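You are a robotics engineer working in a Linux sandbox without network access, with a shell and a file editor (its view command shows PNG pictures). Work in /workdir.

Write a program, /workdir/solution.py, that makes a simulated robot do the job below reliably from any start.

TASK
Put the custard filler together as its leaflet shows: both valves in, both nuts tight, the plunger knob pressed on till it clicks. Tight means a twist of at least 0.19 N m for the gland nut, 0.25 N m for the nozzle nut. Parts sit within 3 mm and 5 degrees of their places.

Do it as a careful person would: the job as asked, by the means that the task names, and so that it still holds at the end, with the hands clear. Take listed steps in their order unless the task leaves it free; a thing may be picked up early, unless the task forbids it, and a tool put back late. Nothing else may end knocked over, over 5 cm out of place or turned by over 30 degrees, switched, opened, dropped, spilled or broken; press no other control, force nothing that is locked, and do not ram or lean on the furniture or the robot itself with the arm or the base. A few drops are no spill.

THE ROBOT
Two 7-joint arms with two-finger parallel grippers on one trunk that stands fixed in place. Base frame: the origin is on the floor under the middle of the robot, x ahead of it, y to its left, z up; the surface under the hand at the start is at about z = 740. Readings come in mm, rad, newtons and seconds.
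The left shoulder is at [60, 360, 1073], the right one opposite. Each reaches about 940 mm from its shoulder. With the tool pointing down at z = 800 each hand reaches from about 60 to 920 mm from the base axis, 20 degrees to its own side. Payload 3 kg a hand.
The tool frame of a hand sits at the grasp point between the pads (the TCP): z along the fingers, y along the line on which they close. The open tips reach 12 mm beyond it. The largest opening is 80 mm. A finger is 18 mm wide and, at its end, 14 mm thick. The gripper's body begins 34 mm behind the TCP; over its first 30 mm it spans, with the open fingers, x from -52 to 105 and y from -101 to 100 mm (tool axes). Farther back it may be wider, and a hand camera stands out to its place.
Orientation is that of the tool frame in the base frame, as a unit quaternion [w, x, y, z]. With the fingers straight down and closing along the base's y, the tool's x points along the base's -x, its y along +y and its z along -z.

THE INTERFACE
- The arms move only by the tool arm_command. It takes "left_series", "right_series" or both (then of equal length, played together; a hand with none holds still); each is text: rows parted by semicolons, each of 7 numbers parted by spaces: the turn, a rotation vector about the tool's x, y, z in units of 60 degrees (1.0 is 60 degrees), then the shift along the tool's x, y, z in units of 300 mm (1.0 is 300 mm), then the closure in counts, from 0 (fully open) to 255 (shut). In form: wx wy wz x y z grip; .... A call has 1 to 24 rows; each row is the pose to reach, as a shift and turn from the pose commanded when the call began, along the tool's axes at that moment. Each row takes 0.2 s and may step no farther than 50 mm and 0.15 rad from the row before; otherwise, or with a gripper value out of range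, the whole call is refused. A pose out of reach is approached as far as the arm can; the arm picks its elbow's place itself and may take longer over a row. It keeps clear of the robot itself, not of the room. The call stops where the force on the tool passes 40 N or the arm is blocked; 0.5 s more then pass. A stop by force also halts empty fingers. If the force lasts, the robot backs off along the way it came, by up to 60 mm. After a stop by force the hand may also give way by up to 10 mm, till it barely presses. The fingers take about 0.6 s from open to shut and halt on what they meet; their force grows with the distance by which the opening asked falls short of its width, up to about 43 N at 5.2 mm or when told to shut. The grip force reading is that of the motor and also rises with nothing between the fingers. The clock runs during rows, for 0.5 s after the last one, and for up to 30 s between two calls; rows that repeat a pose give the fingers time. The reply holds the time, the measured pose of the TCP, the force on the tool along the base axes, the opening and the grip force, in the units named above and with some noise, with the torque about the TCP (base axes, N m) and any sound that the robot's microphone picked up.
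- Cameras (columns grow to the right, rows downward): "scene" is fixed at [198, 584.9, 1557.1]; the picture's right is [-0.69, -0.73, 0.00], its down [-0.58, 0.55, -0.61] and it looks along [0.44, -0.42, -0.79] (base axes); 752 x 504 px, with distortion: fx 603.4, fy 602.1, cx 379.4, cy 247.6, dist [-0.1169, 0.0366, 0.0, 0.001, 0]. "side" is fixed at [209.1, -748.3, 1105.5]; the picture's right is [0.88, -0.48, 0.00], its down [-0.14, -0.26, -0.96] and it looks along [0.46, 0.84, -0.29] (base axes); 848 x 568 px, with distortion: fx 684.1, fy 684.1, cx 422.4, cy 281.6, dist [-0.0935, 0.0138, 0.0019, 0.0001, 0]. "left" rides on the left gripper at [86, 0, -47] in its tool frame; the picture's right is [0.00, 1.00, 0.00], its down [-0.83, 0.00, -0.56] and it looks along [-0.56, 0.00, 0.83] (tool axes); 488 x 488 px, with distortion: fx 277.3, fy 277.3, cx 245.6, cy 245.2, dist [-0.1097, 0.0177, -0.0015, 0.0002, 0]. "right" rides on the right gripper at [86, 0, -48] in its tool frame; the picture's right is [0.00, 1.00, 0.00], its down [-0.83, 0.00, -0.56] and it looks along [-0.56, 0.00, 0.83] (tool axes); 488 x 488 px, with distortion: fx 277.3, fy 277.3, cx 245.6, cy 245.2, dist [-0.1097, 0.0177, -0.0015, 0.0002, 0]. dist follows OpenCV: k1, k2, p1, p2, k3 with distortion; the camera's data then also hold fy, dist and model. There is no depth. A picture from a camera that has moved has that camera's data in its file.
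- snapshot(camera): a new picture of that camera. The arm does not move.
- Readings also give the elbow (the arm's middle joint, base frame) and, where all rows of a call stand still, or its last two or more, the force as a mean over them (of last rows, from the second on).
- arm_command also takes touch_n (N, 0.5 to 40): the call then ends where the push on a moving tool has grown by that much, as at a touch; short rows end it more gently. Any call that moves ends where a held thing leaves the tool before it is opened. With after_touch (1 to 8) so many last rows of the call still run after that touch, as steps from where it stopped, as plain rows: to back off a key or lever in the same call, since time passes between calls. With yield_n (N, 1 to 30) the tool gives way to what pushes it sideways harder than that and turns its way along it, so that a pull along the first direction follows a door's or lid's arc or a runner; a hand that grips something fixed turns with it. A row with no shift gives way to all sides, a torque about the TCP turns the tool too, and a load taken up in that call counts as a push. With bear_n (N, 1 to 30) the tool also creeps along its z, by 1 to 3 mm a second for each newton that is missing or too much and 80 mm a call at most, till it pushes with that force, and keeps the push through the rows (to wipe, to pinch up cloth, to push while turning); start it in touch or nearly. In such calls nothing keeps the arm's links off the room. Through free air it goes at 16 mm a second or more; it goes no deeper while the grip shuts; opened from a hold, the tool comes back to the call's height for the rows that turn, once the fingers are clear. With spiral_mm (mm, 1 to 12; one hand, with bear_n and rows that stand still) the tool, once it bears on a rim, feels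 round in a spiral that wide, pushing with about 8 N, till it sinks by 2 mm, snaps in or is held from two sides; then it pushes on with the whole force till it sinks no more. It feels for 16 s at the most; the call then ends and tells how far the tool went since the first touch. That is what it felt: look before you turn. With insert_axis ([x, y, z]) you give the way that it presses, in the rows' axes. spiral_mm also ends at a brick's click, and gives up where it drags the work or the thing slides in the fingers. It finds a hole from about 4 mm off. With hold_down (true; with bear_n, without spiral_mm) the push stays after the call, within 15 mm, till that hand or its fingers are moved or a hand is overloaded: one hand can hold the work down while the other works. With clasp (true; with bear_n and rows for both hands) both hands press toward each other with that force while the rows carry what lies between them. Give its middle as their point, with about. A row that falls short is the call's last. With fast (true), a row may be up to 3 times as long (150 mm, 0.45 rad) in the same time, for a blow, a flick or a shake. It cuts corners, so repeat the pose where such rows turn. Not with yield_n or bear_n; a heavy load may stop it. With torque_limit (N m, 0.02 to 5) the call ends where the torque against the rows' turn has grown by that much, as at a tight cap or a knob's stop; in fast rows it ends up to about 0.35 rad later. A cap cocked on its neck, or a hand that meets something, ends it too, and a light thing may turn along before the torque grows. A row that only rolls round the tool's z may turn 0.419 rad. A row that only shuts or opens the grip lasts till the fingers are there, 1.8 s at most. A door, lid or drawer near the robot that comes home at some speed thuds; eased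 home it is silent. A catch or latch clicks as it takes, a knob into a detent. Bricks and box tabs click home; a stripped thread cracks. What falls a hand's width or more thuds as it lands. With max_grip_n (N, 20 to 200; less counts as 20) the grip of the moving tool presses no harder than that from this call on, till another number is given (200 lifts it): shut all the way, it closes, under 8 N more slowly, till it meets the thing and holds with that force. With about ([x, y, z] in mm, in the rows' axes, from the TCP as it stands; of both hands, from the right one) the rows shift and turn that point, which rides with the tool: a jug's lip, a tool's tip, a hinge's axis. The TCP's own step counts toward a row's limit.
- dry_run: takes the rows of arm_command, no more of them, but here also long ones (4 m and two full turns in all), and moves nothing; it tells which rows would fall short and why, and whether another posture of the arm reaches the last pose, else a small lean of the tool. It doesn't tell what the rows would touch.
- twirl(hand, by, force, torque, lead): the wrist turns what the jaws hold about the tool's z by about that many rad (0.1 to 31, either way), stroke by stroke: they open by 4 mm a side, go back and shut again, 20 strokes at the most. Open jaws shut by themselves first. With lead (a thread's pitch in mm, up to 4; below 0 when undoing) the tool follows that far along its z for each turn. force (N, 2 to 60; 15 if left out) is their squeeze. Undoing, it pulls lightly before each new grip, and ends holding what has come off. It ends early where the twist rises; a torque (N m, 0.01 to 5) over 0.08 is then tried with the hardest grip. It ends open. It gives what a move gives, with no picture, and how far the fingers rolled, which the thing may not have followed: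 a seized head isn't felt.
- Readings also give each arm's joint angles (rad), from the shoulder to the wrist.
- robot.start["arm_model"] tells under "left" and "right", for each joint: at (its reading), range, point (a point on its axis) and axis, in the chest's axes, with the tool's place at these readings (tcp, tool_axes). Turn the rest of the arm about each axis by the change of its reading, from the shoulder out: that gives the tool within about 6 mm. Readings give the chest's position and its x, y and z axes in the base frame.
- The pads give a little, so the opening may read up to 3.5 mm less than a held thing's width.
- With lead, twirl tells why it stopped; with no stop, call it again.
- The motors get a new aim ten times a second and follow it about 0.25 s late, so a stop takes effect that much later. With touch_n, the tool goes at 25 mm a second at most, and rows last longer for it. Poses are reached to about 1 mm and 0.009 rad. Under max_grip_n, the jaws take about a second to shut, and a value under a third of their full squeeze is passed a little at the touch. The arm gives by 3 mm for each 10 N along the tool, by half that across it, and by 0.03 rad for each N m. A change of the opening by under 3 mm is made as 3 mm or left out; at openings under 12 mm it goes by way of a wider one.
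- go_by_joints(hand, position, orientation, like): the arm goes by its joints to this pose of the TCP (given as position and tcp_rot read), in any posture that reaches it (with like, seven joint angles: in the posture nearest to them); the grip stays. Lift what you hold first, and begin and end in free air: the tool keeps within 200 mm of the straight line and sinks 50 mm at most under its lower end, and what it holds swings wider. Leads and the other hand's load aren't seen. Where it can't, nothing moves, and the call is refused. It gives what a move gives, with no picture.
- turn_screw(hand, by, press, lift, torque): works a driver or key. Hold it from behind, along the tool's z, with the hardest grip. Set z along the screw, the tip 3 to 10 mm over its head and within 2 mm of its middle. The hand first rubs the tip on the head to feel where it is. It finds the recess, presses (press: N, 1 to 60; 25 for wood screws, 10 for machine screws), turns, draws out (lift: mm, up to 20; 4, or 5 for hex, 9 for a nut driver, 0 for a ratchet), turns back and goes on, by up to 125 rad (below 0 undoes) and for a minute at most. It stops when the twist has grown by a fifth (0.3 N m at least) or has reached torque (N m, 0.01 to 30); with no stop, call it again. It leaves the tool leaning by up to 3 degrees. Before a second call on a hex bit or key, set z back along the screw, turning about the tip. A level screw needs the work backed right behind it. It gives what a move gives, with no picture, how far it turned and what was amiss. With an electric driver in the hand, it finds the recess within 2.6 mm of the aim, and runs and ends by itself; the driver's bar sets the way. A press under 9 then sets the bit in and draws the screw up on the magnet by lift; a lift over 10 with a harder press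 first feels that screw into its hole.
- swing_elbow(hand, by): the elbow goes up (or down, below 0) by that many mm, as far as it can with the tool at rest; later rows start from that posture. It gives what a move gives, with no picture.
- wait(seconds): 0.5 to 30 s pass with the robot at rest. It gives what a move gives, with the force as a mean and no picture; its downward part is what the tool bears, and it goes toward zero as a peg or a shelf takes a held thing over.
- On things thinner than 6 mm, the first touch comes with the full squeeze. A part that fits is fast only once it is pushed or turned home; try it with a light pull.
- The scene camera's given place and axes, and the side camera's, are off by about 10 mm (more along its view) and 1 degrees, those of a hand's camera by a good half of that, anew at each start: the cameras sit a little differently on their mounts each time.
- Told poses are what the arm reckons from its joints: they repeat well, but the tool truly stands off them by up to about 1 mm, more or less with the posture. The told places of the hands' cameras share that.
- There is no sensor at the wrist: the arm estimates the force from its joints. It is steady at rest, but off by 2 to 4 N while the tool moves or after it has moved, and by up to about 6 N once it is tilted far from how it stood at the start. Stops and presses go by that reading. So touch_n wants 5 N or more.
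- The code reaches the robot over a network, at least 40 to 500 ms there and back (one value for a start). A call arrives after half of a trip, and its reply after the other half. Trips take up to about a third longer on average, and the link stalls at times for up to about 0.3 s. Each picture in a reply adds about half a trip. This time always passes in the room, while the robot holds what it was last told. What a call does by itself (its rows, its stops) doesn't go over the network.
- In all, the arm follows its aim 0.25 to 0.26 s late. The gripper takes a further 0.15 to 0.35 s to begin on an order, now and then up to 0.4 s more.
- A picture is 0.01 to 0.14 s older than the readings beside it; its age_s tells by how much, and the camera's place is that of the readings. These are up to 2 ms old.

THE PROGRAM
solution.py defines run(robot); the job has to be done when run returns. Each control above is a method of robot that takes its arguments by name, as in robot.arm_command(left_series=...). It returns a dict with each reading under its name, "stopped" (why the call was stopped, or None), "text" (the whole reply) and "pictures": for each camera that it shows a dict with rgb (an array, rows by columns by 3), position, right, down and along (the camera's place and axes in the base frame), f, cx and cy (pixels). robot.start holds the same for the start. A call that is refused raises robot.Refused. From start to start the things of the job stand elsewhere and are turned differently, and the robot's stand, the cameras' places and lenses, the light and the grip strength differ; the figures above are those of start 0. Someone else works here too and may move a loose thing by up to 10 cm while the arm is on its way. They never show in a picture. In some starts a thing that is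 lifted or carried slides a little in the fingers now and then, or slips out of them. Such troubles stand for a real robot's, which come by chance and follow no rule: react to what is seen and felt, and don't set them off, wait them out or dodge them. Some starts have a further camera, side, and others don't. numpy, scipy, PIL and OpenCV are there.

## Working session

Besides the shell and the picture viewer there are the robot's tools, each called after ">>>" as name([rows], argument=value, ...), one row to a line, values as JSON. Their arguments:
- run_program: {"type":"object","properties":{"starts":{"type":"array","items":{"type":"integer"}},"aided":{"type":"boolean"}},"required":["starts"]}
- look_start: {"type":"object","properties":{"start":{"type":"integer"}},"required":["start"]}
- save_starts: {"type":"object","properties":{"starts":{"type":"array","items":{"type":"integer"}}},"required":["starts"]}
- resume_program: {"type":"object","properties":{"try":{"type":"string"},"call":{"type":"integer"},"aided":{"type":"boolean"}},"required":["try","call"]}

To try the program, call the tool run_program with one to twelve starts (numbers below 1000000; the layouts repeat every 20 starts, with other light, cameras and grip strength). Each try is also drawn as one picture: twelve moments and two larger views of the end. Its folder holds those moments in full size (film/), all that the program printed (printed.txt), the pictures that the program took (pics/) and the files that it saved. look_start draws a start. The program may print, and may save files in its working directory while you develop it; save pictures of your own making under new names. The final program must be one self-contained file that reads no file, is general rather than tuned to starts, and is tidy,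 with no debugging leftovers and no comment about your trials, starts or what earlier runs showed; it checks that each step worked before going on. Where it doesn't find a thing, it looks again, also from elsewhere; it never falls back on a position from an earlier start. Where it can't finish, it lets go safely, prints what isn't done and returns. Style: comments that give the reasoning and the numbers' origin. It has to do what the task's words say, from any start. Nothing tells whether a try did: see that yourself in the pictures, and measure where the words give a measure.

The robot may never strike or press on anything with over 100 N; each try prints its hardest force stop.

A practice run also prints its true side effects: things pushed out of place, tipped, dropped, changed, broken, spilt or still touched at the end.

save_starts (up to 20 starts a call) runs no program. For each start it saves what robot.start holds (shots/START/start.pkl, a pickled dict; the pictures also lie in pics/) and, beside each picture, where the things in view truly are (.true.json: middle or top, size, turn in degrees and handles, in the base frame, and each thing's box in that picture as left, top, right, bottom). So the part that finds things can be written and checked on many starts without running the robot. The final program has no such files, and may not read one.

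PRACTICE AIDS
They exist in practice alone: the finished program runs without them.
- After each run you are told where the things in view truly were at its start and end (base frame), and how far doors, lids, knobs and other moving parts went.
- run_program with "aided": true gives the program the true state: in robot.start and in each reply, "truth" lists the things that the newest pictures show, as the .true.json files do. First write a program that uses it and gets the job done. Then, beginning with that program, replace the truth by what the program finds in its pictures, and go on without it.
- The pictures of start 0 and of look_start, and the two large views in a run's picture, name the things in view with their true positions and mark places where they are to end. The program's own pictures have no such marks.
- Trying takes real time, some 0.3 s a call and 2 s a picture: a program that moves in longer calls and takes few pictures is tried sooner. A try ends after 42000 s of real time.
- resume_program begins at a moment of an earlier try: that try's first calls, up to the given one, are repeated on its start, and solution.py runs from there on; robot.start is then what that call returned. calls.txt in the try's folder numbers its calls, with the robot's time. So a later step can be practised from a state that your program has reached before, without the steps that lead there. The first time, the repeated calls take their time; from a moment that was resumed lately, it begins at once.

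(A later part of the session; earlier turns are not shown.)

View /workdir/pics/a.png

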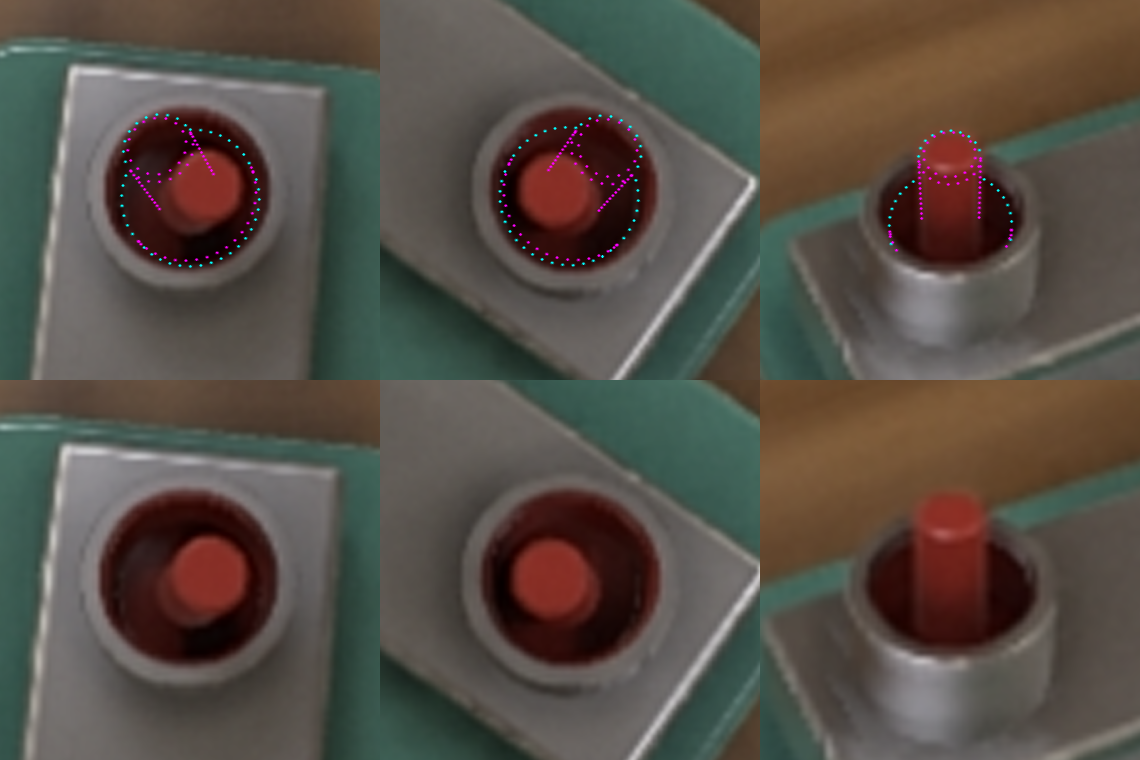

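```bash
cd /workdir && ls && wc -l src/*.py && cat mk.sh fin.py && ls runs | tail -12
```

```text
brief.py
data
dev
fin.py
mk.sh
pics
runs
shots
solution.py
src
src_025
src_027
src_034
src_036
start0
summ.py
   75 src/10_geometry.py
  167 src/20_shapes.py
  227 src/30_vision.py
  255 src/35_search.py
  269 src/40_arm.py
  125 src/50_scene.py
  157 src/55_plan.py
  603 src/60_job.py
 1878 total
#!/bin/sh
cd /workdir; cat src/*.py dev/debug.py $@ > solution.py
# builds the final file: the sources without development lines
import glob
text = ''.join(open(p).read() for p in sorted(glob.glob('/workdir/src/*.py')))
lines = ['' if l.strip() == '# dev' else l for l in text.split('\n') if not l.endswith('  # dev') or l.strip() == '# dev']
open('/workdir/solution.py', 'w').write('\n'.join(lines))
print(len(lines), 'lines; too long:', [k + 1 for k, l in enumerate(lines) if len(l) > 120])
033_start414
034_start402
035_start501
035_start502
035_start509
035_start514
035_start517
035_start519
036_start512
036_start518
036_start534
036_start554
```

```bash
cd /workdir && sed -n 1,620p src/60_job.py
```

```text
# ---------------------------------------------------------------- the job

INLET, BARREL, OUTLET = -82.0, 0.0, 82.0  # along the base
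THREAD_LEAD = 2.0

# The leaflet's steps. A part goes in at a port. Heights are those of its foot above the table: rest
# is where it stops under its push (N), and home where it ends after its finish. Where the fingers
# have no room, it may be let go from one of the drops above its rest.
Step = collections.namedtuple("Step", "shape port rest home push drops finish", defaults=((0,), None))
STEPS = (
    Step(VALVE, INLET, 48.3, 48.3, 20, (0, 3, 6, 9), "press"),
    Step(VALVE, OUTLET, 48.3, 48.3, 20, (0, 3, 6, 9), "press"),
    Step(NOZZLE, OUTLET, 63.6, 63.6, 10),
    Step(NOZZLE_NUT, OUTLET, 66.5, 60.5, 8, (0, 3, 6, 9), "screw"),
    Step(PLUNGER, BARREL, 48.3, 48.3, 12, (0, 4, 8)),
    Step(GLAND_NUT, BARREL, 107.4, 101.5, 8, (0, 3), "screw"),
    Step(COLLAR, BARREL, 118.5, 118.5, 8, (0, 3, 6)),
    Step(KNOB, BARREL, 134.7, 133.7, 10, (0,), "press"),
    Step(HOPPER, INLET, 49.7, 49.7, 18),
    Step(LID, INLET, 174.5, 174.5, 16))
# How far above its rest a part may stop and still be in its port, rather than on the rim.
PROUD = collections.defaultdict(lambda: 2.5, {VALVE: 18, KNOB: 5})
# Where to try next, along and across the pads, after landing on a rim. The ports leave about 1.5 mm of play.
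ASIDES = np.array([(0, 0), (2.2, 0), (-2.2, 0), (0, 1.8), (0, -1.8), (4, 0), (-4, 0)])
TIPPING = {LID: (68,), KNOB: (100,)}  # let go at these tilts, they tip over toward upright
TWIST = 0.42  # N m; the larger twist asked for is 0.25, and the reading is off by up to 0.15

# Camera places (x, y to the arm's side), headings (to that side) and pitches that cover the table.
SURVEY = ((560, 500, -90, -25), (720, 400, -150, -25), (600, 280, -90, -25), (690, 90, -130, -25),
          (480, 100, -40, -20), (480, 330, 0, -10))
SURVEY_HEIGHT = 1100.0  # the fingertips then pass over the leaflet, the tallest thing
CAMERA_PLACE, CAMERA_LOOK = np.array([86, 0, -47.0]), unit([-0.563, 0, 0.826])  # in the tool frame
LAID_OUT, FALLEN = (0, 10), (0, 10, 21, 48)  # parts rest on table or board; fallen ones also on the base
MOST_MOVES, MOST_REPEATS = 60, 9  # for one step, and of one kind of trouble in it


def lookout(place, distance, heading, pitch):
    """The tool pose at which the camera looks at a place from a distance."""
    axes = tool_axes(heading, pitch)
    return pose(place - axes @ (CAMERA_PLACE + distance * CAMERA_LOOK), axes)


def believable(thing, views=6):
    """Whether a match is good enough. Bright steel mirrors the table and never matches as well as paint."""
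    return thing.match > (0.45 if thing.shape in (NOZZLE, PLUNGER) else 0.55) * views / (views + 0.3)


def apart(one, other, at=(0, 0, 0)):
    """The distance between two poses at a point of theirs, and the angle between their z axes."""
    return np.linalg.norm(carry(one, at) - carry(other, at)), math.acos(min(1, one[:3, 2] @ other[:3, 2]))


class Job:
    def __init__(self, robot):
        self.rig, self.scene = Rig(robot), None
        self.arms = self.rig.arms
        self.done = {}  # the part that each finished step has used
        self.set_aside = []
        self.vantages = []  # where the cameras have looked round from in this step
        self.rest = None  # where the part in hand is to be put down, if not in its seat
        self.turned = collections.defaultdict(float)  # how far each nut has been screwed on

    def note(self, *words):  # dev
        pass  # dev
    # dev
    def seat(self, step, height):
        return self.scene.base.pose @ pose((step.port, 0, height))

    # ---- getting about

    def travel(self, arm, goal, descend=True):
        """Go up, across at the lowest height that is safe, and down to the goal (or stay up there)."""
        for other in self.arms:
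            if other is not arm and not other.parked:
                self.park(other)
        if arm.jammed or arm.twist > 1.1 and not arm.load:
            self.park(arm)
        arm.parked, arm.errand = False, goal
        self.cross(arm, goal, descend)
        arm.lift_elbow()

    def park(self, arm):
        """Take a hand away to its side, where the arm also has room to regain its plain posture."""
        goal = pose((470, 540 * arm.sign, 1070), tool_axes(0))
        if arm.jammed:  # it has to go all the way by its joints, and may sink by 50 mm meanwhile
            goal = shifted(goal, UP * 50)
            arm.rise(goal[2, 3] - arm.pose[2, 3], 20)
            if arm.pose[2, 3] > goal[2, 3] - 60:
                arm.untwist(goal)
            arm.jammed = False
        self.cross(arm, goal)
        if arm.twist > 0.4:
            arm.untwist(goal)
        arm.parked = True

    def cross(self, arm, goal, descend=True):
        start = arm.aim = arm.pose
        for height in np.arange(max(start[2, 3], goal[2, 3]), 1160, 10):
            first, last = (arm.drawn_in(shifted(end, UP * (height - end[2, 3])), np.inf) for end in (start, goal))
            across = arm.course(first, last)
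            if self.scene is None or self.scene.passable(arm, np.array([first, *across])):
                break
        else:
            raise Trouble("there is no clear way")
        if apart(start, first)[0] > 1:
            arm.sweep(arm.line(start, first, 20))
        arm.sweep(across)
        if descend and apart(last, goal)[0] > 1:
            arm.sweep(arm.line(last, goal, 20))

    # ---- looking

    def survey(self):
        views = []
        for arm in self.arms:
            for x, y, heading, pitch in SURVEY:
                place = np.array([x, y * arm.sign, SURVEY_HEIGHT])
                with contextlib.suppress(Trouble):
                    self.travel(arm, lookout(place, 0, heading * arm.sign * DEG, pitch * DEG))
                views.append(arm.look())
        return views

    def look_round(self, place, distance, arms=None):
        """About three views of a place, from well apart and from above all that may stand there.

        Slanted views show heights best, and a second look tells most when it is taken from elsewhere.
        """
        frames = np.array([lookout(place, distance + back, heading * DEG, pitch * DEG) for back in (0, 50)
                           for heading in range(0, 360, 15) for pitch in (18, 3, -12, -25)])
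        (headings, pitches, _), heights, views = tool_angles(frames).T, frames[:, 2, 3] - TABLE, []
        eyes = frames[:, :3, 3] + frames[:, :3, :3] @ CAMERA_PLACE
        stale = sum(ramp(np.linalg.norm(eyes - eye, axis=1), 90, 0) for eye in self.vantages)
        drawbacks = np.where(heights > 195, heights / 100 + 2.3 * np.abs(pitches - 3 * DEG) + stale, np.inf)
        for arm in arms or sorted(self.arms, key=lambda arm: arm.parked - arm.sign * place[1] / 150):
            gaps = self.scene.gaps(frames, arm.boxes(), self.scene.obstacles(place, np.inf))
            costs = self.scene.strain(arm, frames) + np.where(gaps > 25, drawbacks, np.inf)
            while len(views) < 3 and np.isfinite(costs.min()):
                frame, between = frames[costs.argmin()], np.abs(wrap(headings - headings[costs.argmin()]))
                costs += np.where(between < 25 * DEG, np.inf, 3 * ramp(between, 110 * DEG, 25 * DEG))
                with contextlib.suppress(Trouble):
                    self.travel(arm, frame)
                    views.append(arm.look())
            if len(views) > 1:
                break
        self.vantages += [view.eye for view in views]
        return views

    def take_stock(self):
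        """Find everything. The base, seen from all round, also tells how the cameras sit."""
        cameras = [arm.camera for arm in self.arms]
        for _ in range(3):
            for camera in cameras:
                camera.mount = np.eye(4)
            views = self.survey()
            self.scene = Scene(views, cameras)
            for arm in reversed(self.arms):
                views += self.look_round(self.scene.base.middle, 235, [arm])
            self.scene = Scene(views, cameras)
            if believable(self.scene.base):
                break
        else:
            raise Trouble("the filler's base was not found")
        # Plain colours first: once known, they no longer pass for the harder, grey parts.
        for shape in (LID, KNOB, NOZZLE_NUT, COLLAR, VALVE, VALVE, HOPPER, GLAND_NUT, PLUNGER, NOZZLE):
            part = self.hunt(shape, views, LAID_OUT)
            part.lost = not believable(part)
            self.scene.parts.append(part)

    def hunt(self, shape, views, levels):
        """Search the whole table for a part. A doubtful find gets a closer look, which adds to the views."""
        visited = []
        while True:
            part = self.scene.find(shape, views, levels)
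            self.note("hunt", shape.name, part.middle, round(part.match, 2)) if part.match < SURE or visited else 0  # dev
            seen = any(np.linalg.norm(part.middle - place) < 60 for place in visited)
            if seen or len(visited) == 4 or not 0 < part.match < SURE:
                return part
            visited.append(part.middle)
            views += self.look_round(part.middle, 250)

    def find_again(self, thing, step=None):
        """Look for a thing round its last place, then all over the table; with a step, also in its seat."""
        scene, place = self.scene, np.r_[thing.middle[:2], TABLE + 20]
        thing.lost = True
        if thing in scene.mounted:
            scene.mounted.remove(thing)
        by_seat = step and np.linalg.norm((place - self.seat(step, 0)[:3, 3])[:2]) < 100
        views = self.look_round(place, 270)
        for everywhere in (False, True):
            if everywhere:
                views += self.survey() + self.look_round(scene.base.middle, 235)
            if thing is scene.base:
                found = find_base(views, scene.things(*scene.mounted))
            elif step and (by_seat or everywhere) and (found := self.seated(thing, step, views, not step.finish)):
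                scene.mounted.append(thing)
            elif everywhere:
                found = self.hunt(thing.shape, views, FALLEN)
            else:
                found = scene.find(thing.shape, views, FALLEN, np.linalg.norm((PLAN - place)[..., :2], axis=2) < 200)
            self.note("guess", found.middle, round(found.match, 2))  # dev
            if believable(found, min(len(views), 6)):
                thing.lost, thing.confirmed = False, np.linalg.norm(found.middle - thing.middle) < 3
                scene.move(thing, found.pose)
                return
        raise Trouble(f"the {thing.shape.name} is nowhere to be seen")

    def seated(self, part, step, views, home=True):
        """The part as the pictures show it at home, or at least so far in that it can be brought home; or None."""
        shape, others, seat = part.shape, self.scene.things(part), self.seat(step, step.home)
        views = best_views(views, carry(seat, UP * (shape.height + 16)), 4, others)
        lifts, guesses = np.outer(np.arange(30), UP), []
        # A valve's short rim lets it stick askew in its bore; the other parts are held straight.
        tilts, slack = (np.arange(-9, 10, 3) * DEG, 0.05) if shape is VALVE else ([0], 0.01)
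        for x, y in itertools.product(tilts, repeat=2):
            frame = seat @ pose(shape.thickest, turn((x, y, 0))) @ pose(-shape.thickest)
            match = likeness(Thing(shape, frame), views, others, lifts) - 0.002 * lifts[:, 2]
            guesses.append((match.max(), shifted(frame, lifts[match.argmax()])))
        found = Thing(shape, max(guesses, key=lambda guess: guess[0])[1], match=1.0)
        refine(found, views, others, (0.3, 0.3, 1, slack, slack, 0.01), pivot=shape.thickest)
        off = within(seat, found.middle) - shape.middle
        if home:  # the task allows 3 mm and 5 degrees; the fit may be off by 2 degrees
            near = np.linalg.norm(off) < 3 and found.tilt < 3 * DEG
        else:
            near = np.linalg.norm(off[:2]) < 4 and off[2] < step.rest - step.home + PROUD[shape] + 1.5
        self.note("seated", shape.name, off, "tilt %.1f match %.2f" % (found.tilt / DEG, likeness(found, views, others)[0]), [v.shot for v in views])  # dev
        return found if near and likeness(found, views, others)[0] > 0.25 else None

    def follow(self, thing, *views):
        """Fit a resting thing afresh in new pictures; it is lost if they do not bear it out."""
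        others = self.scene.things(thing)
        share = sum(view.share(thing, others) for view in views)
        if share < 0.25:
            return
        shifts = np.array(list(itertools.product(*[np.arange(-21, 22, 1.5)] * 2, [0])))
        match = likeness(thing, views, others, shifts) - 0.005 * np.linalg.norm(shifts, axis=1)
        shift, slack = shifts[match.argmax()], (3, 3, 0.05, 0.0005, 0.0005, 0.05)
        if thing is not self.scene.base:  # a small thing's distance shows poorly, so that is kept
            sight = unit(thing.middle - views[0].eye)
            shift, slack = shift - sight * (shift @ sight), (0.15, 0.15, 0.15, 0.001, 0.001, 0.003)
        found = Thing(thing.shape, shifted(thing.pose, shift))
        refine(found, views, others, slack, (4, 3, 2, 2))
        # Bare wood gives a likeness of 0; glare can bring a true one down to 0.3.
        if np.linalg.norm(shift) < 5 and likeness(found, views, others)[0] > 0.24 * share / (share + 0.3):
            self.scene.move(thing, found.pose)
        elif not thing.confirmed:
            thing.lost = True
            raise Trouble(f"the {thing.shape.name} is not where it was")

    def follow_load(self, arm, view):
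        """Fit the pose of the part in the fingers, which may have slid or turned between the pads."""
        part, others, axes = arm.load, self.scene.things(arm.load), arm.pose[:3, :3]
        pivot = UP * within(arm.held, PAD_MIDDLE)[2]
        sight = unit(part.middle - view.eye)
        across = [axes[:, 1], np.cross(axes[:, 1], sight)]
        shifts = np.array(list(itertools.product(np.arange(-2, 2.1, 0.5), repeat=2))) @ across
        match = likeness(part, [view], others, shifts) - 0.01 * np.linalg.norm(shifts, axis=1)
        steady = Thing(part.shape, shifted(part.pose, shifts[match.argmax()]))
        refine(steady, [view], others, (0.2, 0.1, 0.1, 0.002, 0.004, 0.002), (3, 2, 2), axes, pivot)
        guesses = []
        shifts = np.array(list(itertools.product(range(-6, 7, 2), [0], range(-6, 15, 2)))) @ axes.T
        for tilt in np.arange(-20, 21, 5) * DEG:
            guess = Thing(part.shape, arm.pose @ pose(PAD_MIDDLE, turn((0, tilt, 0))) @ pose(-PAD_MIDDLE) @ arm.held)
            match = likeness(guess, [view], others, shifts)
            guesses.append((match.max(), shifted(guess.pose, shifts[match.argmax()])))
        slid = [Thing(part.shape, frame) for _, frame in sorted(guesses, key=lambda guess: -guess[0])[:2]]
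        for guess in slid:
            refine(guess, [view], others, (3, 0.1, 3, 0.002, 0.1, 0.002), (5, 3, 2, 2), axes, pivot)
< truncated lines 270-311 >
...pening)
            raise Trouble(f"the fingers did not get hold of the {part.shape.name}")
        # The pads centre the part between them and set its axis in their plane.
        held = inverse(arm.pose) @ goal @ inverse(plan.grasp.pose)
        arm.held = shifted(inverse(plan.grasp.pose), (held[:3, 3] - inverse(plan.grasp.pose)[:3, 3]) * (1, 0, 1))
        arm.load, arm.load_width, arm.misses = part, arm.width, 0

    def aim(self, arm, target, drops=(0,)):
        """The best pose for the load at a target, given how it sits in the fingers, and the drop."""
        site, tool = Site(self.scene, arm, arm.load, target, drops), inverse(arm.held)
        _, frame, drop = site.best(tool, arm.load_width + RELEASE_PLAY + 1, site.strains([tool])[0])
        return None if frame is None else (frame @ arm.held, drop)

    def let_go(self, arm):
        part = arm.load
        arm.set_opening(arm.load_width + RELEASE_PLAY + 1)
        arm.rise(max(55, part.pose[2, 3] + part.shape.height + 30 - arm.pose[2, 3]))

    def insert(self, arm, step, target, drop):
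        """Line the load up over its port, lower it until it rests, and let go."""
        scene, part = self.scene, arm.load
        target = inverse(scene.base.pose) @ target
        entry = scene.obstacles(self.seat(step, 0)[:3, 3], 31, part)[:, 2].max() - TABLE - step.rest
        along = unit(np.cross(UP, (scene.base.pose @ target @ inverse(arm.held))[:3, 1]))
        aside = ASIDES[arm.misses] @ [along, np.cross(UP, along)]

        def tool(lift):
            return shifted(scene.base.pose @ target @ inverse(arm.held), aside + UP * lift)

        self.travel(arm, tool(entry + 35), descend=False)
        planned = tool(0)
        for lift in (entry + 12, entry + 4):
            view = arm.look()
            self.follow(scene.base, view)
            self.follow_load(arm, view)
            shift, tilt = apart(tool(0), planned)
            if shift > 4 or tilt > 4 * DEG:
                raise Trouble(f"the {part.shape.name} is not held as planned")
            if arm.creep(tool(lift), 4.0):
                arm.misses += 1
                raise Trouble(f"the {part.shape.name} touched something above its place")
        arm.settle(tool(entry + 4))
        short = arm.bear(tool(drop or -3)[2, 3], step.push) - tool(0)[2, 3]
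        self.note("short", round(short - drop, 1), "drop", drop, "aside", arm.misses)  # dev
        if short > max(PROUD[part.shape], drop + 2.5):
            arm.misses += 1
            arm.rise(tool(entry + 12)[2, 3] - arm.aim[2, 3], 4)
            raise Trouble(f"the {part.shape.name} does not go in")
        self.let_go(arm)
        part.pose = self.seat(step, step.rest)
        scene.mounted.append(part)

    def set_down(self, arm):
        """Put the load down on the table: where it was planned to rest, or else wherever it can."""
        part, planned, self.rest = arm.load, [self.rest] * (self.rest is not None), None
        rests = [*planned, *self.resting_places(part), *self.resting_places(part, (part.tilt / DEG,))]
        aims = (self.aim(arm, rest, drops) for drops in ((0,), (3, 6, 10), (20, 40)) for rest in rests)
        target, drop = next(filter(None, aims), (None, None))
        if target is None:
            raise Trouble(f"there is nowhere to put the {part.shape.name}")

        def tool(lift):
            return shifted(target, UP * (drop + lift)) @ inverse(arm.held)

        self.travel(arm, tool(40), descend=False)
        self.follow_load(arm, arm.look())
        if arm.creep(tool(6), 4.0):
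            raise Trouble(f"the {part.shape.name} touched something above the table")
        arm.settle(tool(6))
        arm.bear(tool(0 if drop else -2)[2, 3], 5)
        self.let_go(arm)
        part.lost = True

    def press(self, part, step):
        """Push a part home with the shut fingertips, and draw its top upright if it was seen askew.

        The knob is home once it has clicked.
        """
        def clicked():
            return part.shape is KNOB and any("snap" in sound or "click" in sound for sound in self.rig.sounds)

        tools = []
        for lean in LEANS[np.abs(LEANS) < 35 * DEG]:
            axes = tool_axes(0, lean)
            tools.append(pose(UP * part.shape.height - axes @ (9 * np.sign(lean), 0, 12.1), axes))
        options = []
        for arm in self.arms:
            site = Site(self.scene, arm, part, self.seat(step, step.home))
            for rank, (tool, strains) in enumerate(zip(tools, site.strains(tools))):
                cost, frame, _ = site.best(tool, 0, strains)
                options.append((cost + 0.3 * rank + arm.parked, arm, frame))
        _, arm, frame = min(options, key=lambda option: option[0])
        if frame is None:
            raise Trouble(f"the {part.shape.name} is out of reach")
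        askew = part.axis * (1, 1, 0) * (part.shape.height - part.shape.thickest[2])
        frame = inverse(self.scene.base.pose) @ shifted(frame, askew)
        self.travel(arm, shifted(self.scene.base.pose @ frame, UP * 45), descend=False)
        self.follow(self.scene.base, arm.look())
        arm.set_opening(0)
        frame = self.scene.base.pose @ frame
        if not arm.creep(shifted(frame, UP * 8), 4.0):
            arm.settle(shifted(frame, UP * 8))
        short = arm.bear(frame[2, 3] - 4, 36 if part.shape is KNOB else 30, clicked, -askew) - frame[2, 3]
        self.note("pressed", round(short, 1), self.rig.sounds)  # dev
        arm.rise(60)
        if abs(short) > 3 or part.shape is KNOB and not clicked():
            part.lost = True
            raise Trouble(f"the {part.shape.name} has not gone home")
        return True

    def screw(self, nut, step):
        """Turn a nut down in strokes, by a turn at the most. Returns whether it is tight.

        It is once the twist has stopped the hand, and stops it again at once after a new grip.
        Well before the thread's end, it takes more stops in a row to rule out a wrong reading.
        """
        plan = plan_strokes(self.scene, self.arms, nut, self.seat(step, step.home))
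        if plan is None:
            raise Trouble(f"there is no room to turn the {nut.shape.name}")
        arm, way, first, span = plan
        opening, pause = way.width + RELEASE_PLAY, self.turned[nut] + 2 * math.pi
        thread = (step.rest - step.home) / THREAD_LEAD * 2 * math.pi

        def tool(angle, sink=0.0):
            left = max(0, thread - self.turned[nut] - angle) * THREAD_LEAD / (2 * math.pi)
            return self.seat(step, step.home + left - sink) @ pose(axes=turn(UP * (first - angle))) @ way.pose

        self.travel(arm, shifted(tool(0), UP * 60), descend=False)
        arm.set_opening(opening)
        self.follow(self.scene.base, arm.look())
        if arm.creep(tool(0)):
            nut.lost = True
            raise Trouble("the hand touched something on its way down")
        stops, tight = 0, False
        while not tight and (stops or self.turned[nut] < pause):
            arm.settle(tool(0))
            arm.set_opening(0)
            before, width = arm.pose, arm.width
            if abs(width - way.width) > 3:
                nut.lost = True
                arm.set_opening(opening)
                raise Trouble(f"the fingers did not get hold of the {nut.shape.name}")
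            # Slowly near the thread's end: the stop comes late, and the base turns along till then.
            angles = [0.0]
            while angles[-1] < span:
                near = self.turned[nut] + angles[-1] > thread - 0.4
                angles.append(min(span, angles[-1] + (0.035 if near else 0.12)))
            stop = arm.play([tool(angle, 0.5) for angle in (*angles[1:], span)], torque_limit=TWIST)
            angle = -rotvec(arm.pose[:3, :3] @ before[:3, :3].T)[2]
            self.note("stroke", round((self.turned[nut] + angle) / DEG), round(angle / DEG), "stop" if stop else "", width, arm.read("contact_force"), arm.read("torque")[2])  # dev
            arm.set_opening(opening)
            self.turned[nut] += angle
            stops = (stops + 1 if angle < 15 * DEG else 1) if stop else 0
            tight = stops >= (2 if self.turned[nut] > thread - 0.5 else 4)
            if not tight:
                back = np.linspace(angle, 0, math.ceil(abs(angle) / 0.11) + 1)[1:]
                arm.play([spun(tool(0), self.seat(step, 0)[:3, 3], -k) for k in (*back, 0)])
        arm.rise(70)
        nut.pose = tool(0) @ inverse(way.pose)
        if not tight and self.turned[nut] > thread + 3 * math.pi:
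            raise Trouble(f"the {nut.shape.name} does not get tight")
        return tight

    # ---- planning the moves

    def route(self, part, step):
        """A grasp that takes a part to its seat, or else to a place on the table from which one does."""
        seat = self.seat(step, step.rest)
        plan = plan_transfer(self.scene, self.arms, part, seat, step.drops)
        if plan:
            return plan, None
        first_move = None  # a part on its head may need more: the one that leaves it most upright
        for rest in self.resting_places(part) if self.in_reach(part) else ():
            plan = plan_transfer(self.scene, self.arms, part, rest)
            gain = part.tilt - math.acos(rest[2, 2]) > 30 * DEG or np.linalg.norm(rest[:3, 3] - part.middle) > 90
            if plan and gain and not first_move:
                first_move = plan, rest
            with self.scene.supposing(part, rest):
                if plan and plan_transfer(self.scene, self.arms, part, seat, step.drops):
                    return plan, rest
        return first_move

    def in_reach(self, part):
        return plan_transfer(self.scene, self.arms, part, part.pose) is not None

    def plan(self, part, step):
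        """Which part to take next, how, and where to rest it: the step's own, or one in its way."""
        scene = self.scene
        route = self.route(part, step)
        if route:
            return part, *route
        loose = [other for other in scene.things(part, *scene.mounted) if other in scene.parts]
        for other in sorted(loose, key=lambda other: np.linalg.norm(other.middle - part.middle) - other.shape.height):
            with scene.supposing(other, shifted(other.pose, -UP * 500)):
                if not self.in_reach(part):
                    continue
            for rest in self.resting_places(other, (0,)):
                plan = plan_transfer(scene, self.arms, other, rest)
                with scene.supposing(other, rest):
                    if plan and self.route(part, step):
                        return other, plan, rest
        part.lost = True
        raise Trouble(f"no grasp takes the {part.shape.name} to its place")

    def resting_places(self, part, tilts=None):
        spots = self.scene.free_spots(np.array([580, 0.3 * part.middle[1]]))
        for tilt, spot in itertools.product(tilts or (0, *TIPPING.get(part.shape, ()), LYING[part.shape]), spots):
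            for heading in (90, -90, 45, -45, 0) if tilt else (0,):
                axes = turn(UP * heading * DEG) @ turn([0, tilt * DEG, 0])
                middle = (axes @ part.shape.middle) * (1, 1, 0)
                yield pose(spot - middle - UP * (part.shape.hull @ axes[2]).min(), axes)

    # ---- the steps

    def advance(self, part, step):
        """Do the next thing that a step needs. Returns whether the step is done."""
        scene, arm = self.scene, next((arm for arm in self.arms if arm.load), None)
        if scene.base.lost:
            if arm:  # the hands have to be free for looking
                self.set_down(arm)
            self.find_again(scene.base)
        elif arm:
            wanted = arm.load is part and self.rest is None and arm.misses < len(ASIDES)
            aim = wanted and self.aim(arm, self.seat(step, step.rest), step.drops)
            if aim:
                self.insert(arm, step, *aim)
            else:
                self.set_down(arm)
        elif part.lost:
            self.find_again(part, step)
        elif part not in scene.mounted:
            while self.set_aside:
                self.find_again(self.set_aside.pop())
            taken, plan, self.rest = self.plan(part, step)
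            self.set_aside += [taken] * (taken is not part)
            self.pick(taken, plan)
        elif not step.finish or getattr(self, step.finish)(part, step):
            part.pose = self.seat(step, step.home)
            if not self.inspect({step: part}):
                return True
            part.lost = True
            raise Trouble(f"the {part.shape.name} does not sit in its place")
        return False

    def assemble(self):
        self.take_stock()
        for step in STEPS:
            # Of the two valves, each port takes the one on its own side.
            side = self.seat(step, 0)[1, 3] - self.scene.base.pose[1, 3]
            part = max((p for p in self.scene.parts if p.shape is step.shape and p not in self.scene.mounted),
                       key=lambda p: side * p.middle[1])
            troubles, self.vantages = collections.Counter(), []
            for arm in self.arms:
                arm.setbacks.clear()
            for _ in range(MOST_MOVES):
                try:
                    if self.advance(part, step):
                        break
                except (Trouble, self.rig.robot.Refused) as trouble:
                    troubles[str(trouble)] += 1
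                    if troubles[str(trouble)] > MOST_REPEATS:
                        raise
                    for arm in self.arms:  # a trouble that keeps coming is next met with the hand turned otherwise
                        arm.setbacks += [arm.errand] * (troubles[str(trouble)] > 2 and not arm.parked)
                    print(f"Trying again: {trouble}.")
            else:
                raise Trouble(f"the {step.shape.name} could not be fitted")
            self.done[step] = part
        # Valves, plunger and the hopper's rim are covered by now; they were seen at home after their steps.
        in_sight = {step: part for step, part in self.done.items() if step.shape not in (VALVE, PLUNGER, HOPPER)}
        for step in self.inspect(in_sight):
            del self.done[step]

    def withdraw(self):
        """Put down what a hand still holds, and take both hands away."""
        for arm in sorted(self.arms, key=lambda arm: arm.parked):
            for _ in range(3):
                with contextlib.suppress(Trouble, self.rig.robot.Refused):
                    if arm.load:
                        self.set_down(arm)
                    if not arm.parked:
                        self.park(arm)


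def run(robot):
    job = Job(robot)
    try:
        job.assemble()
    except (Trouble, robot.Refused) as trouble:
        print(f"Giving up: {trouble}.")
    job.withdraw()
    left = [step.shape.name for step in STEPS if step not in job.done]
    print(f"Not done: {', '.join(left)}." if left else "The custard filler is put together.")
```

```bash
cd /workdir && sed -n 262,316p src/60_job.py
```

```text
        shifts = np.array(list(itertools.product(range(-6, 7, 2), [0], range(-6, 15, 2)))) @ axes.T
        for tilt in np.arange(-20, 21, 5) * DEG:
            guess = Thing(part.shape, arm.pose @ pose(PAD_MIDDLE, turn((0, tilt, 0))) @ pose(-PAD_MIDDLE) @ arm.held)
            match = likeness(guess, [view], others, shifts)
            guesses.append((match.max(), shifted(guess.pose, shifts[match.argmax()])))
        slid = [Thing(part.shape, frame) for _, frame in sorted(guesses, key=lambda guess: -guess[0])[:2]]
        for guess in slid:
            refine(guess, [view], others, (3, 0.1, 3, 0.002, 0.1, 0.002), (5, 3, 2, 2), axes, pivot)
        for guess in (steady, *slid):
            guess.match = likeness(guess, [view], others)[0]
        # One picture tells depth poorly, so a slide is believed only if it fits clearly better.
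        margin = 0.03 if arm.misses else 0.05
        best = max(steady, *slid, key=lambda guess: guess.match + margin * (guess is steady))
        self.note('hyp', *[round(g.match, 2) for g in (steady, *slid)]) if max(g.match for g in slid) > steady.match + 0.02 else 0  # dev
        part.pose, part.match, arm.held = best.pose, best.match, inverse(arm.pose) @ best.pose

    def inspect(self, steps):
        """Those of some steps (each with its part) whose part the pictures do not show at home."""
        middle = np.mean([carry(self.seat(step, step.home), step.shape.middle) for step in steps], axis=0)
        amiss, nearest = list(steps), 200 if len(steps) == 1 else 270
        for distance in (nearest, nearest + 30):
            views = self.look_round(middle, distance)
            self.follow(self.scene.base, *views)
            amiss = [step for step in amiss if not self.seated(steps[step], step, views)]
            if not amiss:
                break
        return amiss

    # ---- handling

    def pick(self, part, plan):
        arm, planned = plan.arm, part.pose
        self.travel(arm, shifted(plan.frame, UP * 85), descend=False)
        arm.set_opening(plan.opening)
        for lift in (35, 6):
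            self.follow(part, arm.look())
            if apart(part.pose, planned, part.shape.middle)[0] > 4:
                raise Trouble(f"the {part.shape.name} has shifted")
            goal = part.pose @ inverse(planned) @ plan.frame
            if arm.creep(shifted(goal, UP * lift), 5.0):
                part.lost = True
                raise Trouble("the hand touched something on its way down")
        arm.settle(shifted(goal, UP * 6))
        if arm.creep(goal, 1.5):
            arm.rise(1.5)
        arm.set_opening(0)
        part.confirmed = False
        if not -5 < arm.width - plan.grasp.width < 2:
            part.lost = True
            arm.set_opening(plan.opening)
            raise Trouble(f"the fingers did not get hold of the {part.shape.name}")
        # The pads centre the part between them and set its axis in their plane.
        held = inverse(arm.pose) @ goal @ inverse(plan.grasp.pose)
        arm.held = shifted(inverse(plan.grasp.pose), (held[:3, 3] - inverse(plan.grasp.pose)[:3, 3]) * (1, 0, 1))
        arm.load, arm.load_width, arm.misses = part, arm.width, 0
```

```bash
cd /workdir && cat src/40_arm.py
```

```text
# ---------------------------------------------------------------- arms

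OPEN = 80.0
ROWS = 23  # in one call; they then turn by less than half a turn
FORCE_STOP = 40.0
STIFFNESS = 3.3  # N for each mm that the arm gives along the tool, at the most
GRIP_FORCE = 32  # the pads then slip on a nut at about 0.5 N m, which also keeps its thread from harm


class Trouble(Exception):
    """Something went otherwise than planned, so the step has to be taken up afresh."""


class Kinematics:
    def __init__(self, model, chest, sign):
        self.sign, self.zero = sign, np.array(model["at"])
        self.points, self.hinges = carry(chest, model["point"]), unit(model["axis"]) @ chest[:3, :3].T
        self.tool = chest @ pose(model["tcp"], np.array(model["tool_axes"]).T)
        self.low, self.high = np.array(model["range"]).T + [[0.12], [-0.12]]
        self.low[3] = 0.8  # the arm is fully stretched with its elbow at 0.47; this spares 10 mm

    def azimuth(self, places):
        reach = places - self.points[0]
        return np.arctan2(reach[..., 1], reach[..., 0])

    def forward(self, joints):
        """The tool's place and axes, and each joint's place and hinge, for rows of joint angles."""
        axes, place = np.tile(np.eye(3), (len(joints), 1, 1)), np.zeros((len(joints), 3))
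        points, hinges = [], []
        for point, hinge, angle in zip(self.points, self.hinges, (joints - self.zero).T):
            points.append(place + axes @ point)
            hinges.append(axes @ hinge)
            axes = axes @ turn(angle[:, None] * hinge)
            place = points[-1] - axes @ point
        return place + axes @ self.tool[:3, 3], axes @ self.tool[:3, :3], np.stack(points, 1), np.stack(hinges, 1)

    def solve(self, frames):
        """Joint angles for some tool poses, with the elbow up (damped least squares).

        Also gives their strain: 0 far from the joints' ends, about 1 at one, infinite out of reach.
        """
        azimuth = self.azimuth(frames[:, :3, 3])
        roll = self.sign * (tool_angles(frames)[:, 0] - azimuth)
        middle = (self.low[6] + self.high[6]) / 2
        joints = np.tile([0, 0.4, 0, 1.8, 0, 1.0, 0], (len(frames), 1))
        joints[:, 0], joints[:, 6] = -self.sign * azimuth, middle + wrap(roll - middle)
        for _ in range(16):
            place, axes, points, hinges = self.forward(joints)
            error = np.c_[(frames[:, :3, 3] - place) / 300, rotvec(frames[:, :3, :3] @ axes.swapaxes(1, 2))]
            slopes = np.dstack([np.cross(hinges, place[:, None] - points) / 300, hinges])
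            willing = slopes.copy()
            willing[np.isin(joints[:, 6], (self.low[6], self.high[6])), 6] *= 0.05  # at its end, others take over
            step = willing @ np.linalg.solve(slopes.swapaxes(1, 2) @ willing + 0.002 * np.eye(6), error[..., None])
            joints = np.clip(joints + step[..., 0].clip(-0.4, 0.4), self.low, self.high)
        room = np.minimum(joints - self.low, self.high - joints)
        strain = (ramp(room, 0.5, 0) ** 2 + 4 * (room == 0)).sum(1)
        strain += ramp(np.abs(joints[:, 4]), 1.0, 2.0)  # a far-turned forearm is near the wrist's flip
        return joints, np.where(np.linalg.norm(error, axis=1) < 0.004, strain, np.inf)

    def balls(self, joints):
        """Centres and radii of balls round the wrist and the forearm."""
        place, axes, points, _ = self.forward(joints)
        flange = [place - back * axes[:, :, 2] for back in (135, 180, 225)]
        forearm = [points[:, 5] + share * (points[:, 3] - points[:, 5]) for share in (0, 0.25, 0.5)]
        return np.stack(flange + forearm, 1), np.array([50, 55, 60, 85, 75, 70])


class Arm:
    def __init__(self, rig, side):
        start = rig.robot.start
        self.rig, self.side, self.sign = rig, side, 1 if side == "left" else -1
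        chest = pose(start["chest position"], np.array(start["chest axes"]).T)
        self.kinematics = Kinematics(start["arm_model"][side], chest, self.sign)
        self.camera = Camera()
        self.aim = self.pose  # as last commanded; a push bends the arm away from it
        self.opening, self.parked = OPEN, False
        self.jammed = False  # rows fell short of a pose that the arm should reach
        self.errand, self.setbacks = self.aim, []  # the pose last travelled to, and those where trouble came
        self.load = self.held = None  # the thing in the fingers, and its pose in the tool frame
        self.load_width, self.misses = 0.0, 0  # misses: how often the load has landed beside its seat

    def read(self, name):
        return np.array(self.rig.reply[f"{self.side}_{name}"], float)

    @property
    def pose(self):
        return pose(self.read("position"), Rotation.from_quat(np.roll(self.read("tcp_rot"), -1)).as_matrix())

    @property
    def width(self):
        return float(self.read("width"))

    @property
    def push(self):
        """How hard the hand bears down on what is under it."""
        return self.read("contact_force")[2]

    def look(self):
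        picture = self.rig.robot.snapshot(camera=self.side)["pictures"][self.side]
        return View(self.camera, picture, self.pose, self.width)

    def series(self, frames):
        steps = inverse(self.aim) @ np.array(frames)
        rows = np.c_[rotvec(steps[:, :3, :3]) / (60 * DEG), steps[:, :3, 3] / 300]
        grip = round(255 * (1 - self.opening / OPEN))
        return {self.side + "_series": "; ".join(" ".join(f"{v:.5f}" for v in row) + f" {grip}" for row in rows)}

    def order(self, control, goal, **arguments):
        """Make a move that should end at a goal. Returns why it stopped early, if it did."""
        stop = self.rig.command(control, **arguments)["stopped"]
        self.aim = self.pose if stop else goal
        if self.load:
            self.load.pose = self.pose @ self.held
            if self.width < self.load_width - 3 or "left the tool" in (stop or ""):
                name, self.load.lost, self.load = self.load.shape.name, True, None
                raise Trouble(f"the {name} slipped out of the fingers")
        return stop

    def play(self, frames, **options):
        """Lead the tool through some poses. Returns why it stopped early, if it did."""
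        for first in range(0, len(frames), ROWS):
            rows = frames[first:first + ROWS]
            stop = self.order("arm_command", rows[-1], **self.series(rows), max_grip_n=GRIP_FORCE, **options)
            if stop:
                return stop
        return None

    def postures(self):
        """The joint angles that the plans assume at this pose, and those that the arm has picked."""
        return np.array([self.kinematics.solve(self.pose[None])[0][0], self.read("joint angles")])

    @property
    def twist(self):
        """How far the upper arm has rolled. That adds up, since it often passes through upright."""
        return np.ptp(self.postures()[:, 2])

    def untwist(self, goal):
        quaternion = np.roll(Rotation.from_matrix(goal[:3, :3]).as_quat(), 1)
        self.jammed = False
        with contextlib.suppress(self.rig.robot.Refused):  # then nothing has moved
            self.order("go_by_joints", goal, hand=self.side, position=goal[:3, 3].tolist(),
                       orientation=quaternion.tolist(), like=self.kinematics.solve(goal[None])[0][0].tolist())

    def lift_elbow(self):
        """A sunken elbow would bring the forearm nearer to the things than planned."""
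        planned, picked = self.kinematics.forward(self.postures())[2][:, 3, 2]
        if planned - picked > 30:
            with contextlib.suppress(self.rig.robot.Refused):
                self.order("swing_elbow", self.aim, hand=self.side, by=round(planned - picked))

    def line(self, start, goal, step, swing=None):
        """Poses along a straight line. The heading turns by swing, or else the shorter way."""
        angles, way = tool_angles(start), goal[:3, 3] - start[:3, 3]
        change = wrap(tool_angles(goal) - angles)
        if swing is not None:
            change[0] = swing + wrap(change[0] - swing)
        count = max(1, math.ceil(np.linalg.norm(way) / step), math.ceil(np.abs(change).sum() / 0.13))
        shares = np.arange(1, count + 1) / count
        return np.array([pose(start[:3, 3] + k * way, tool_axes(*(angles + k * change))) for k in shares])

    def swing(self, goal):
        """About how far the heading has to turn to a goal, so that the last joint stays in range."""
        roll = self.kinematics.solve(goal[None])[0][0, 6] - self.read("joint angles")[6]
        return self.sign * roll + self.kinematics.azimuth(goal[:3, 3]) - self.kinematics.azimuth(self.read("position"))

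    def reaches(self, frames):
        return np.isfinite(self.kinematics.solve(np.array(frames))[1])

    def drawn_in(self, frame, reach):
        """A pose moved toward the shoulder till it is that near, and up to 40 mm more if out of reach."""
        out = (frame[:3, 3] - self.kinematics.points[0]) * (1, 1, 0)
        frames = [shifted(frame, unit(out) * (min(0, reach - np.linalg.norm(out)) - k)) for k in range(0, 50, 10)]
        return frames[self.reaches(frames).argmax()]

    def course(self, start, goal):
        """A level path between two poses. Far out, the tool can only turn after coming nearer."""
        path = self.line(start, goal, 40, self.swing(goal))
        for reach in (650, 560, 470):
            if self.reaches(path).all():
                break
            first, last = self.drawn_in(start, reach), self.drawn_in(goal, reach)
            legs = (start, first, 40), (first, last, 40, self.swing(last)), (last, goal, 40)
            path = np.vstack([self.line(*leg) for leg in legs])
        return path

    def sweep(self, path):
        """Follow a path through free air, as far as a dry run finds it in reach."""
        for first in range(0, len(path), ROWS - 1):
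            rows = path[first:first + ROWS - 1]
            if "fall short" in self.rig.robot.dry_run(**self.series(rows))["text"]:
                self.jammed = True
                raise Trouble(f"the {self.side} arm does not reach")
            stop = self.play([*rows, rows[-1]])
            if stop:
                raise Trouble(stop)

    def creep(self, goal, step=4.0):
        """Go slowly in a straight line, up to a touch. Returns whether something was touched.

        Readings jump by some newtons in motion, so a touch counts once it comes again on the spot.
        """
        last = np.full(3, np.inf)
        while self.play(self.line(self.aim, goal, step), touch_n=10):
            if np.linalg.norm(self.pose[:3, 3] - last) < 2:
                return True
            last = self.pose[:3, 3]
        self.lift_elbow()
        return False

    def bear(self, floor, force, until=lambda: False, drag=None):
        """Go straight down to a height, or until the hand pushes with some force; then ease off.

        From the first touch on it goes in short, still steps. Under load the arm also gives sideways;
        with a drag, it is steered to end just that far beside the touch. Returns the height that it got to.
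        """
        limit = min(self.push + force, FORCE_STOP - 2)
        self.play(self.line(self.aim, shifted(self.aim, UP * (floor - self.pose[2, 3])), 1.3), touch_n=8)
        touch = self.pose[:3, 3]
        for _ in range(40):
            step = -UP * np.clip(min((limit - self.push) / STIFFNESS, self.pose[2, 3] - floor), 0, 3)
            aside = np.zeros(3) if drag is None else (touch + drag - self.pose[:3, 3]) * (1, 1, 0)
            if unit(aside) @ self.read("contact_force") > -10:  # more might shift the base
                step += aside.clip(-0.8, 0.8)
            rows = [shifted(self.aim, step * share) for share in (0.5, 1, 1, 1)]
            if np.linalg.norm(step) < 0.5 or until() or self.play(rows):
                break
        end = self.pose
        self.play(self.line(self.aim, pose(end[:3, 3], self.aim[:3, :3]), 3))
        return end[2, 3]

    def settle(self, goal):
        """A move ends up to 1 mm off its aim; a second, short one takes most of that out."""
        for _ in range(2):
            self.aim, miss = self.pose, inverse(self.pose) @ goal
            if np.linalg.norm(miss[:3, 3]) + 50 * np.linalg.norm(rotvec(miss[:3, :3])) > 0.5:
                self.play([*self.line(self.aim, goal, 4), goal])

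    def rise(self, by, step=8.0):
        self.play(self.line(self.aim, shifted(self.aim, UP * by), step))

    def set_opening(self, opening):
        """Move the fingers, and let go of what they hold. A change by under 3 mm would be left out."""
        self.load = None
        if abs(opening - self.opening) >= 3:
            self.opening = min(opening, OPEN)
            self.play([self.aim] * 3)

    def boxes(self):
        """The hand as it is, with a box round its load."""
        boxes = hand_boxes(self.width, BODY_MARGIN)
        if self.load:
            points = carry(self.held, self.load.shape.hull)
            boxes = np.vstack([boxes, [[points.min(0), points.max(0)]]])
        return boxes


class Rig:
    """The robot, with its latest readings and all that it has heard."""

    def __init__(self, robot):
        self.robot, self.reply, self.sounds = robot, robot.start, []
        self.arms = [Arm(self, side) for side in ("left", "right")]

    def command(self, control, **arguments):
        self.reply = getattr(self.robot, control)(**arguments)
        self.sounds += [line for line in self.reply["text"].splitlines() if line.startswith("heard")]
        return self.reply
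```

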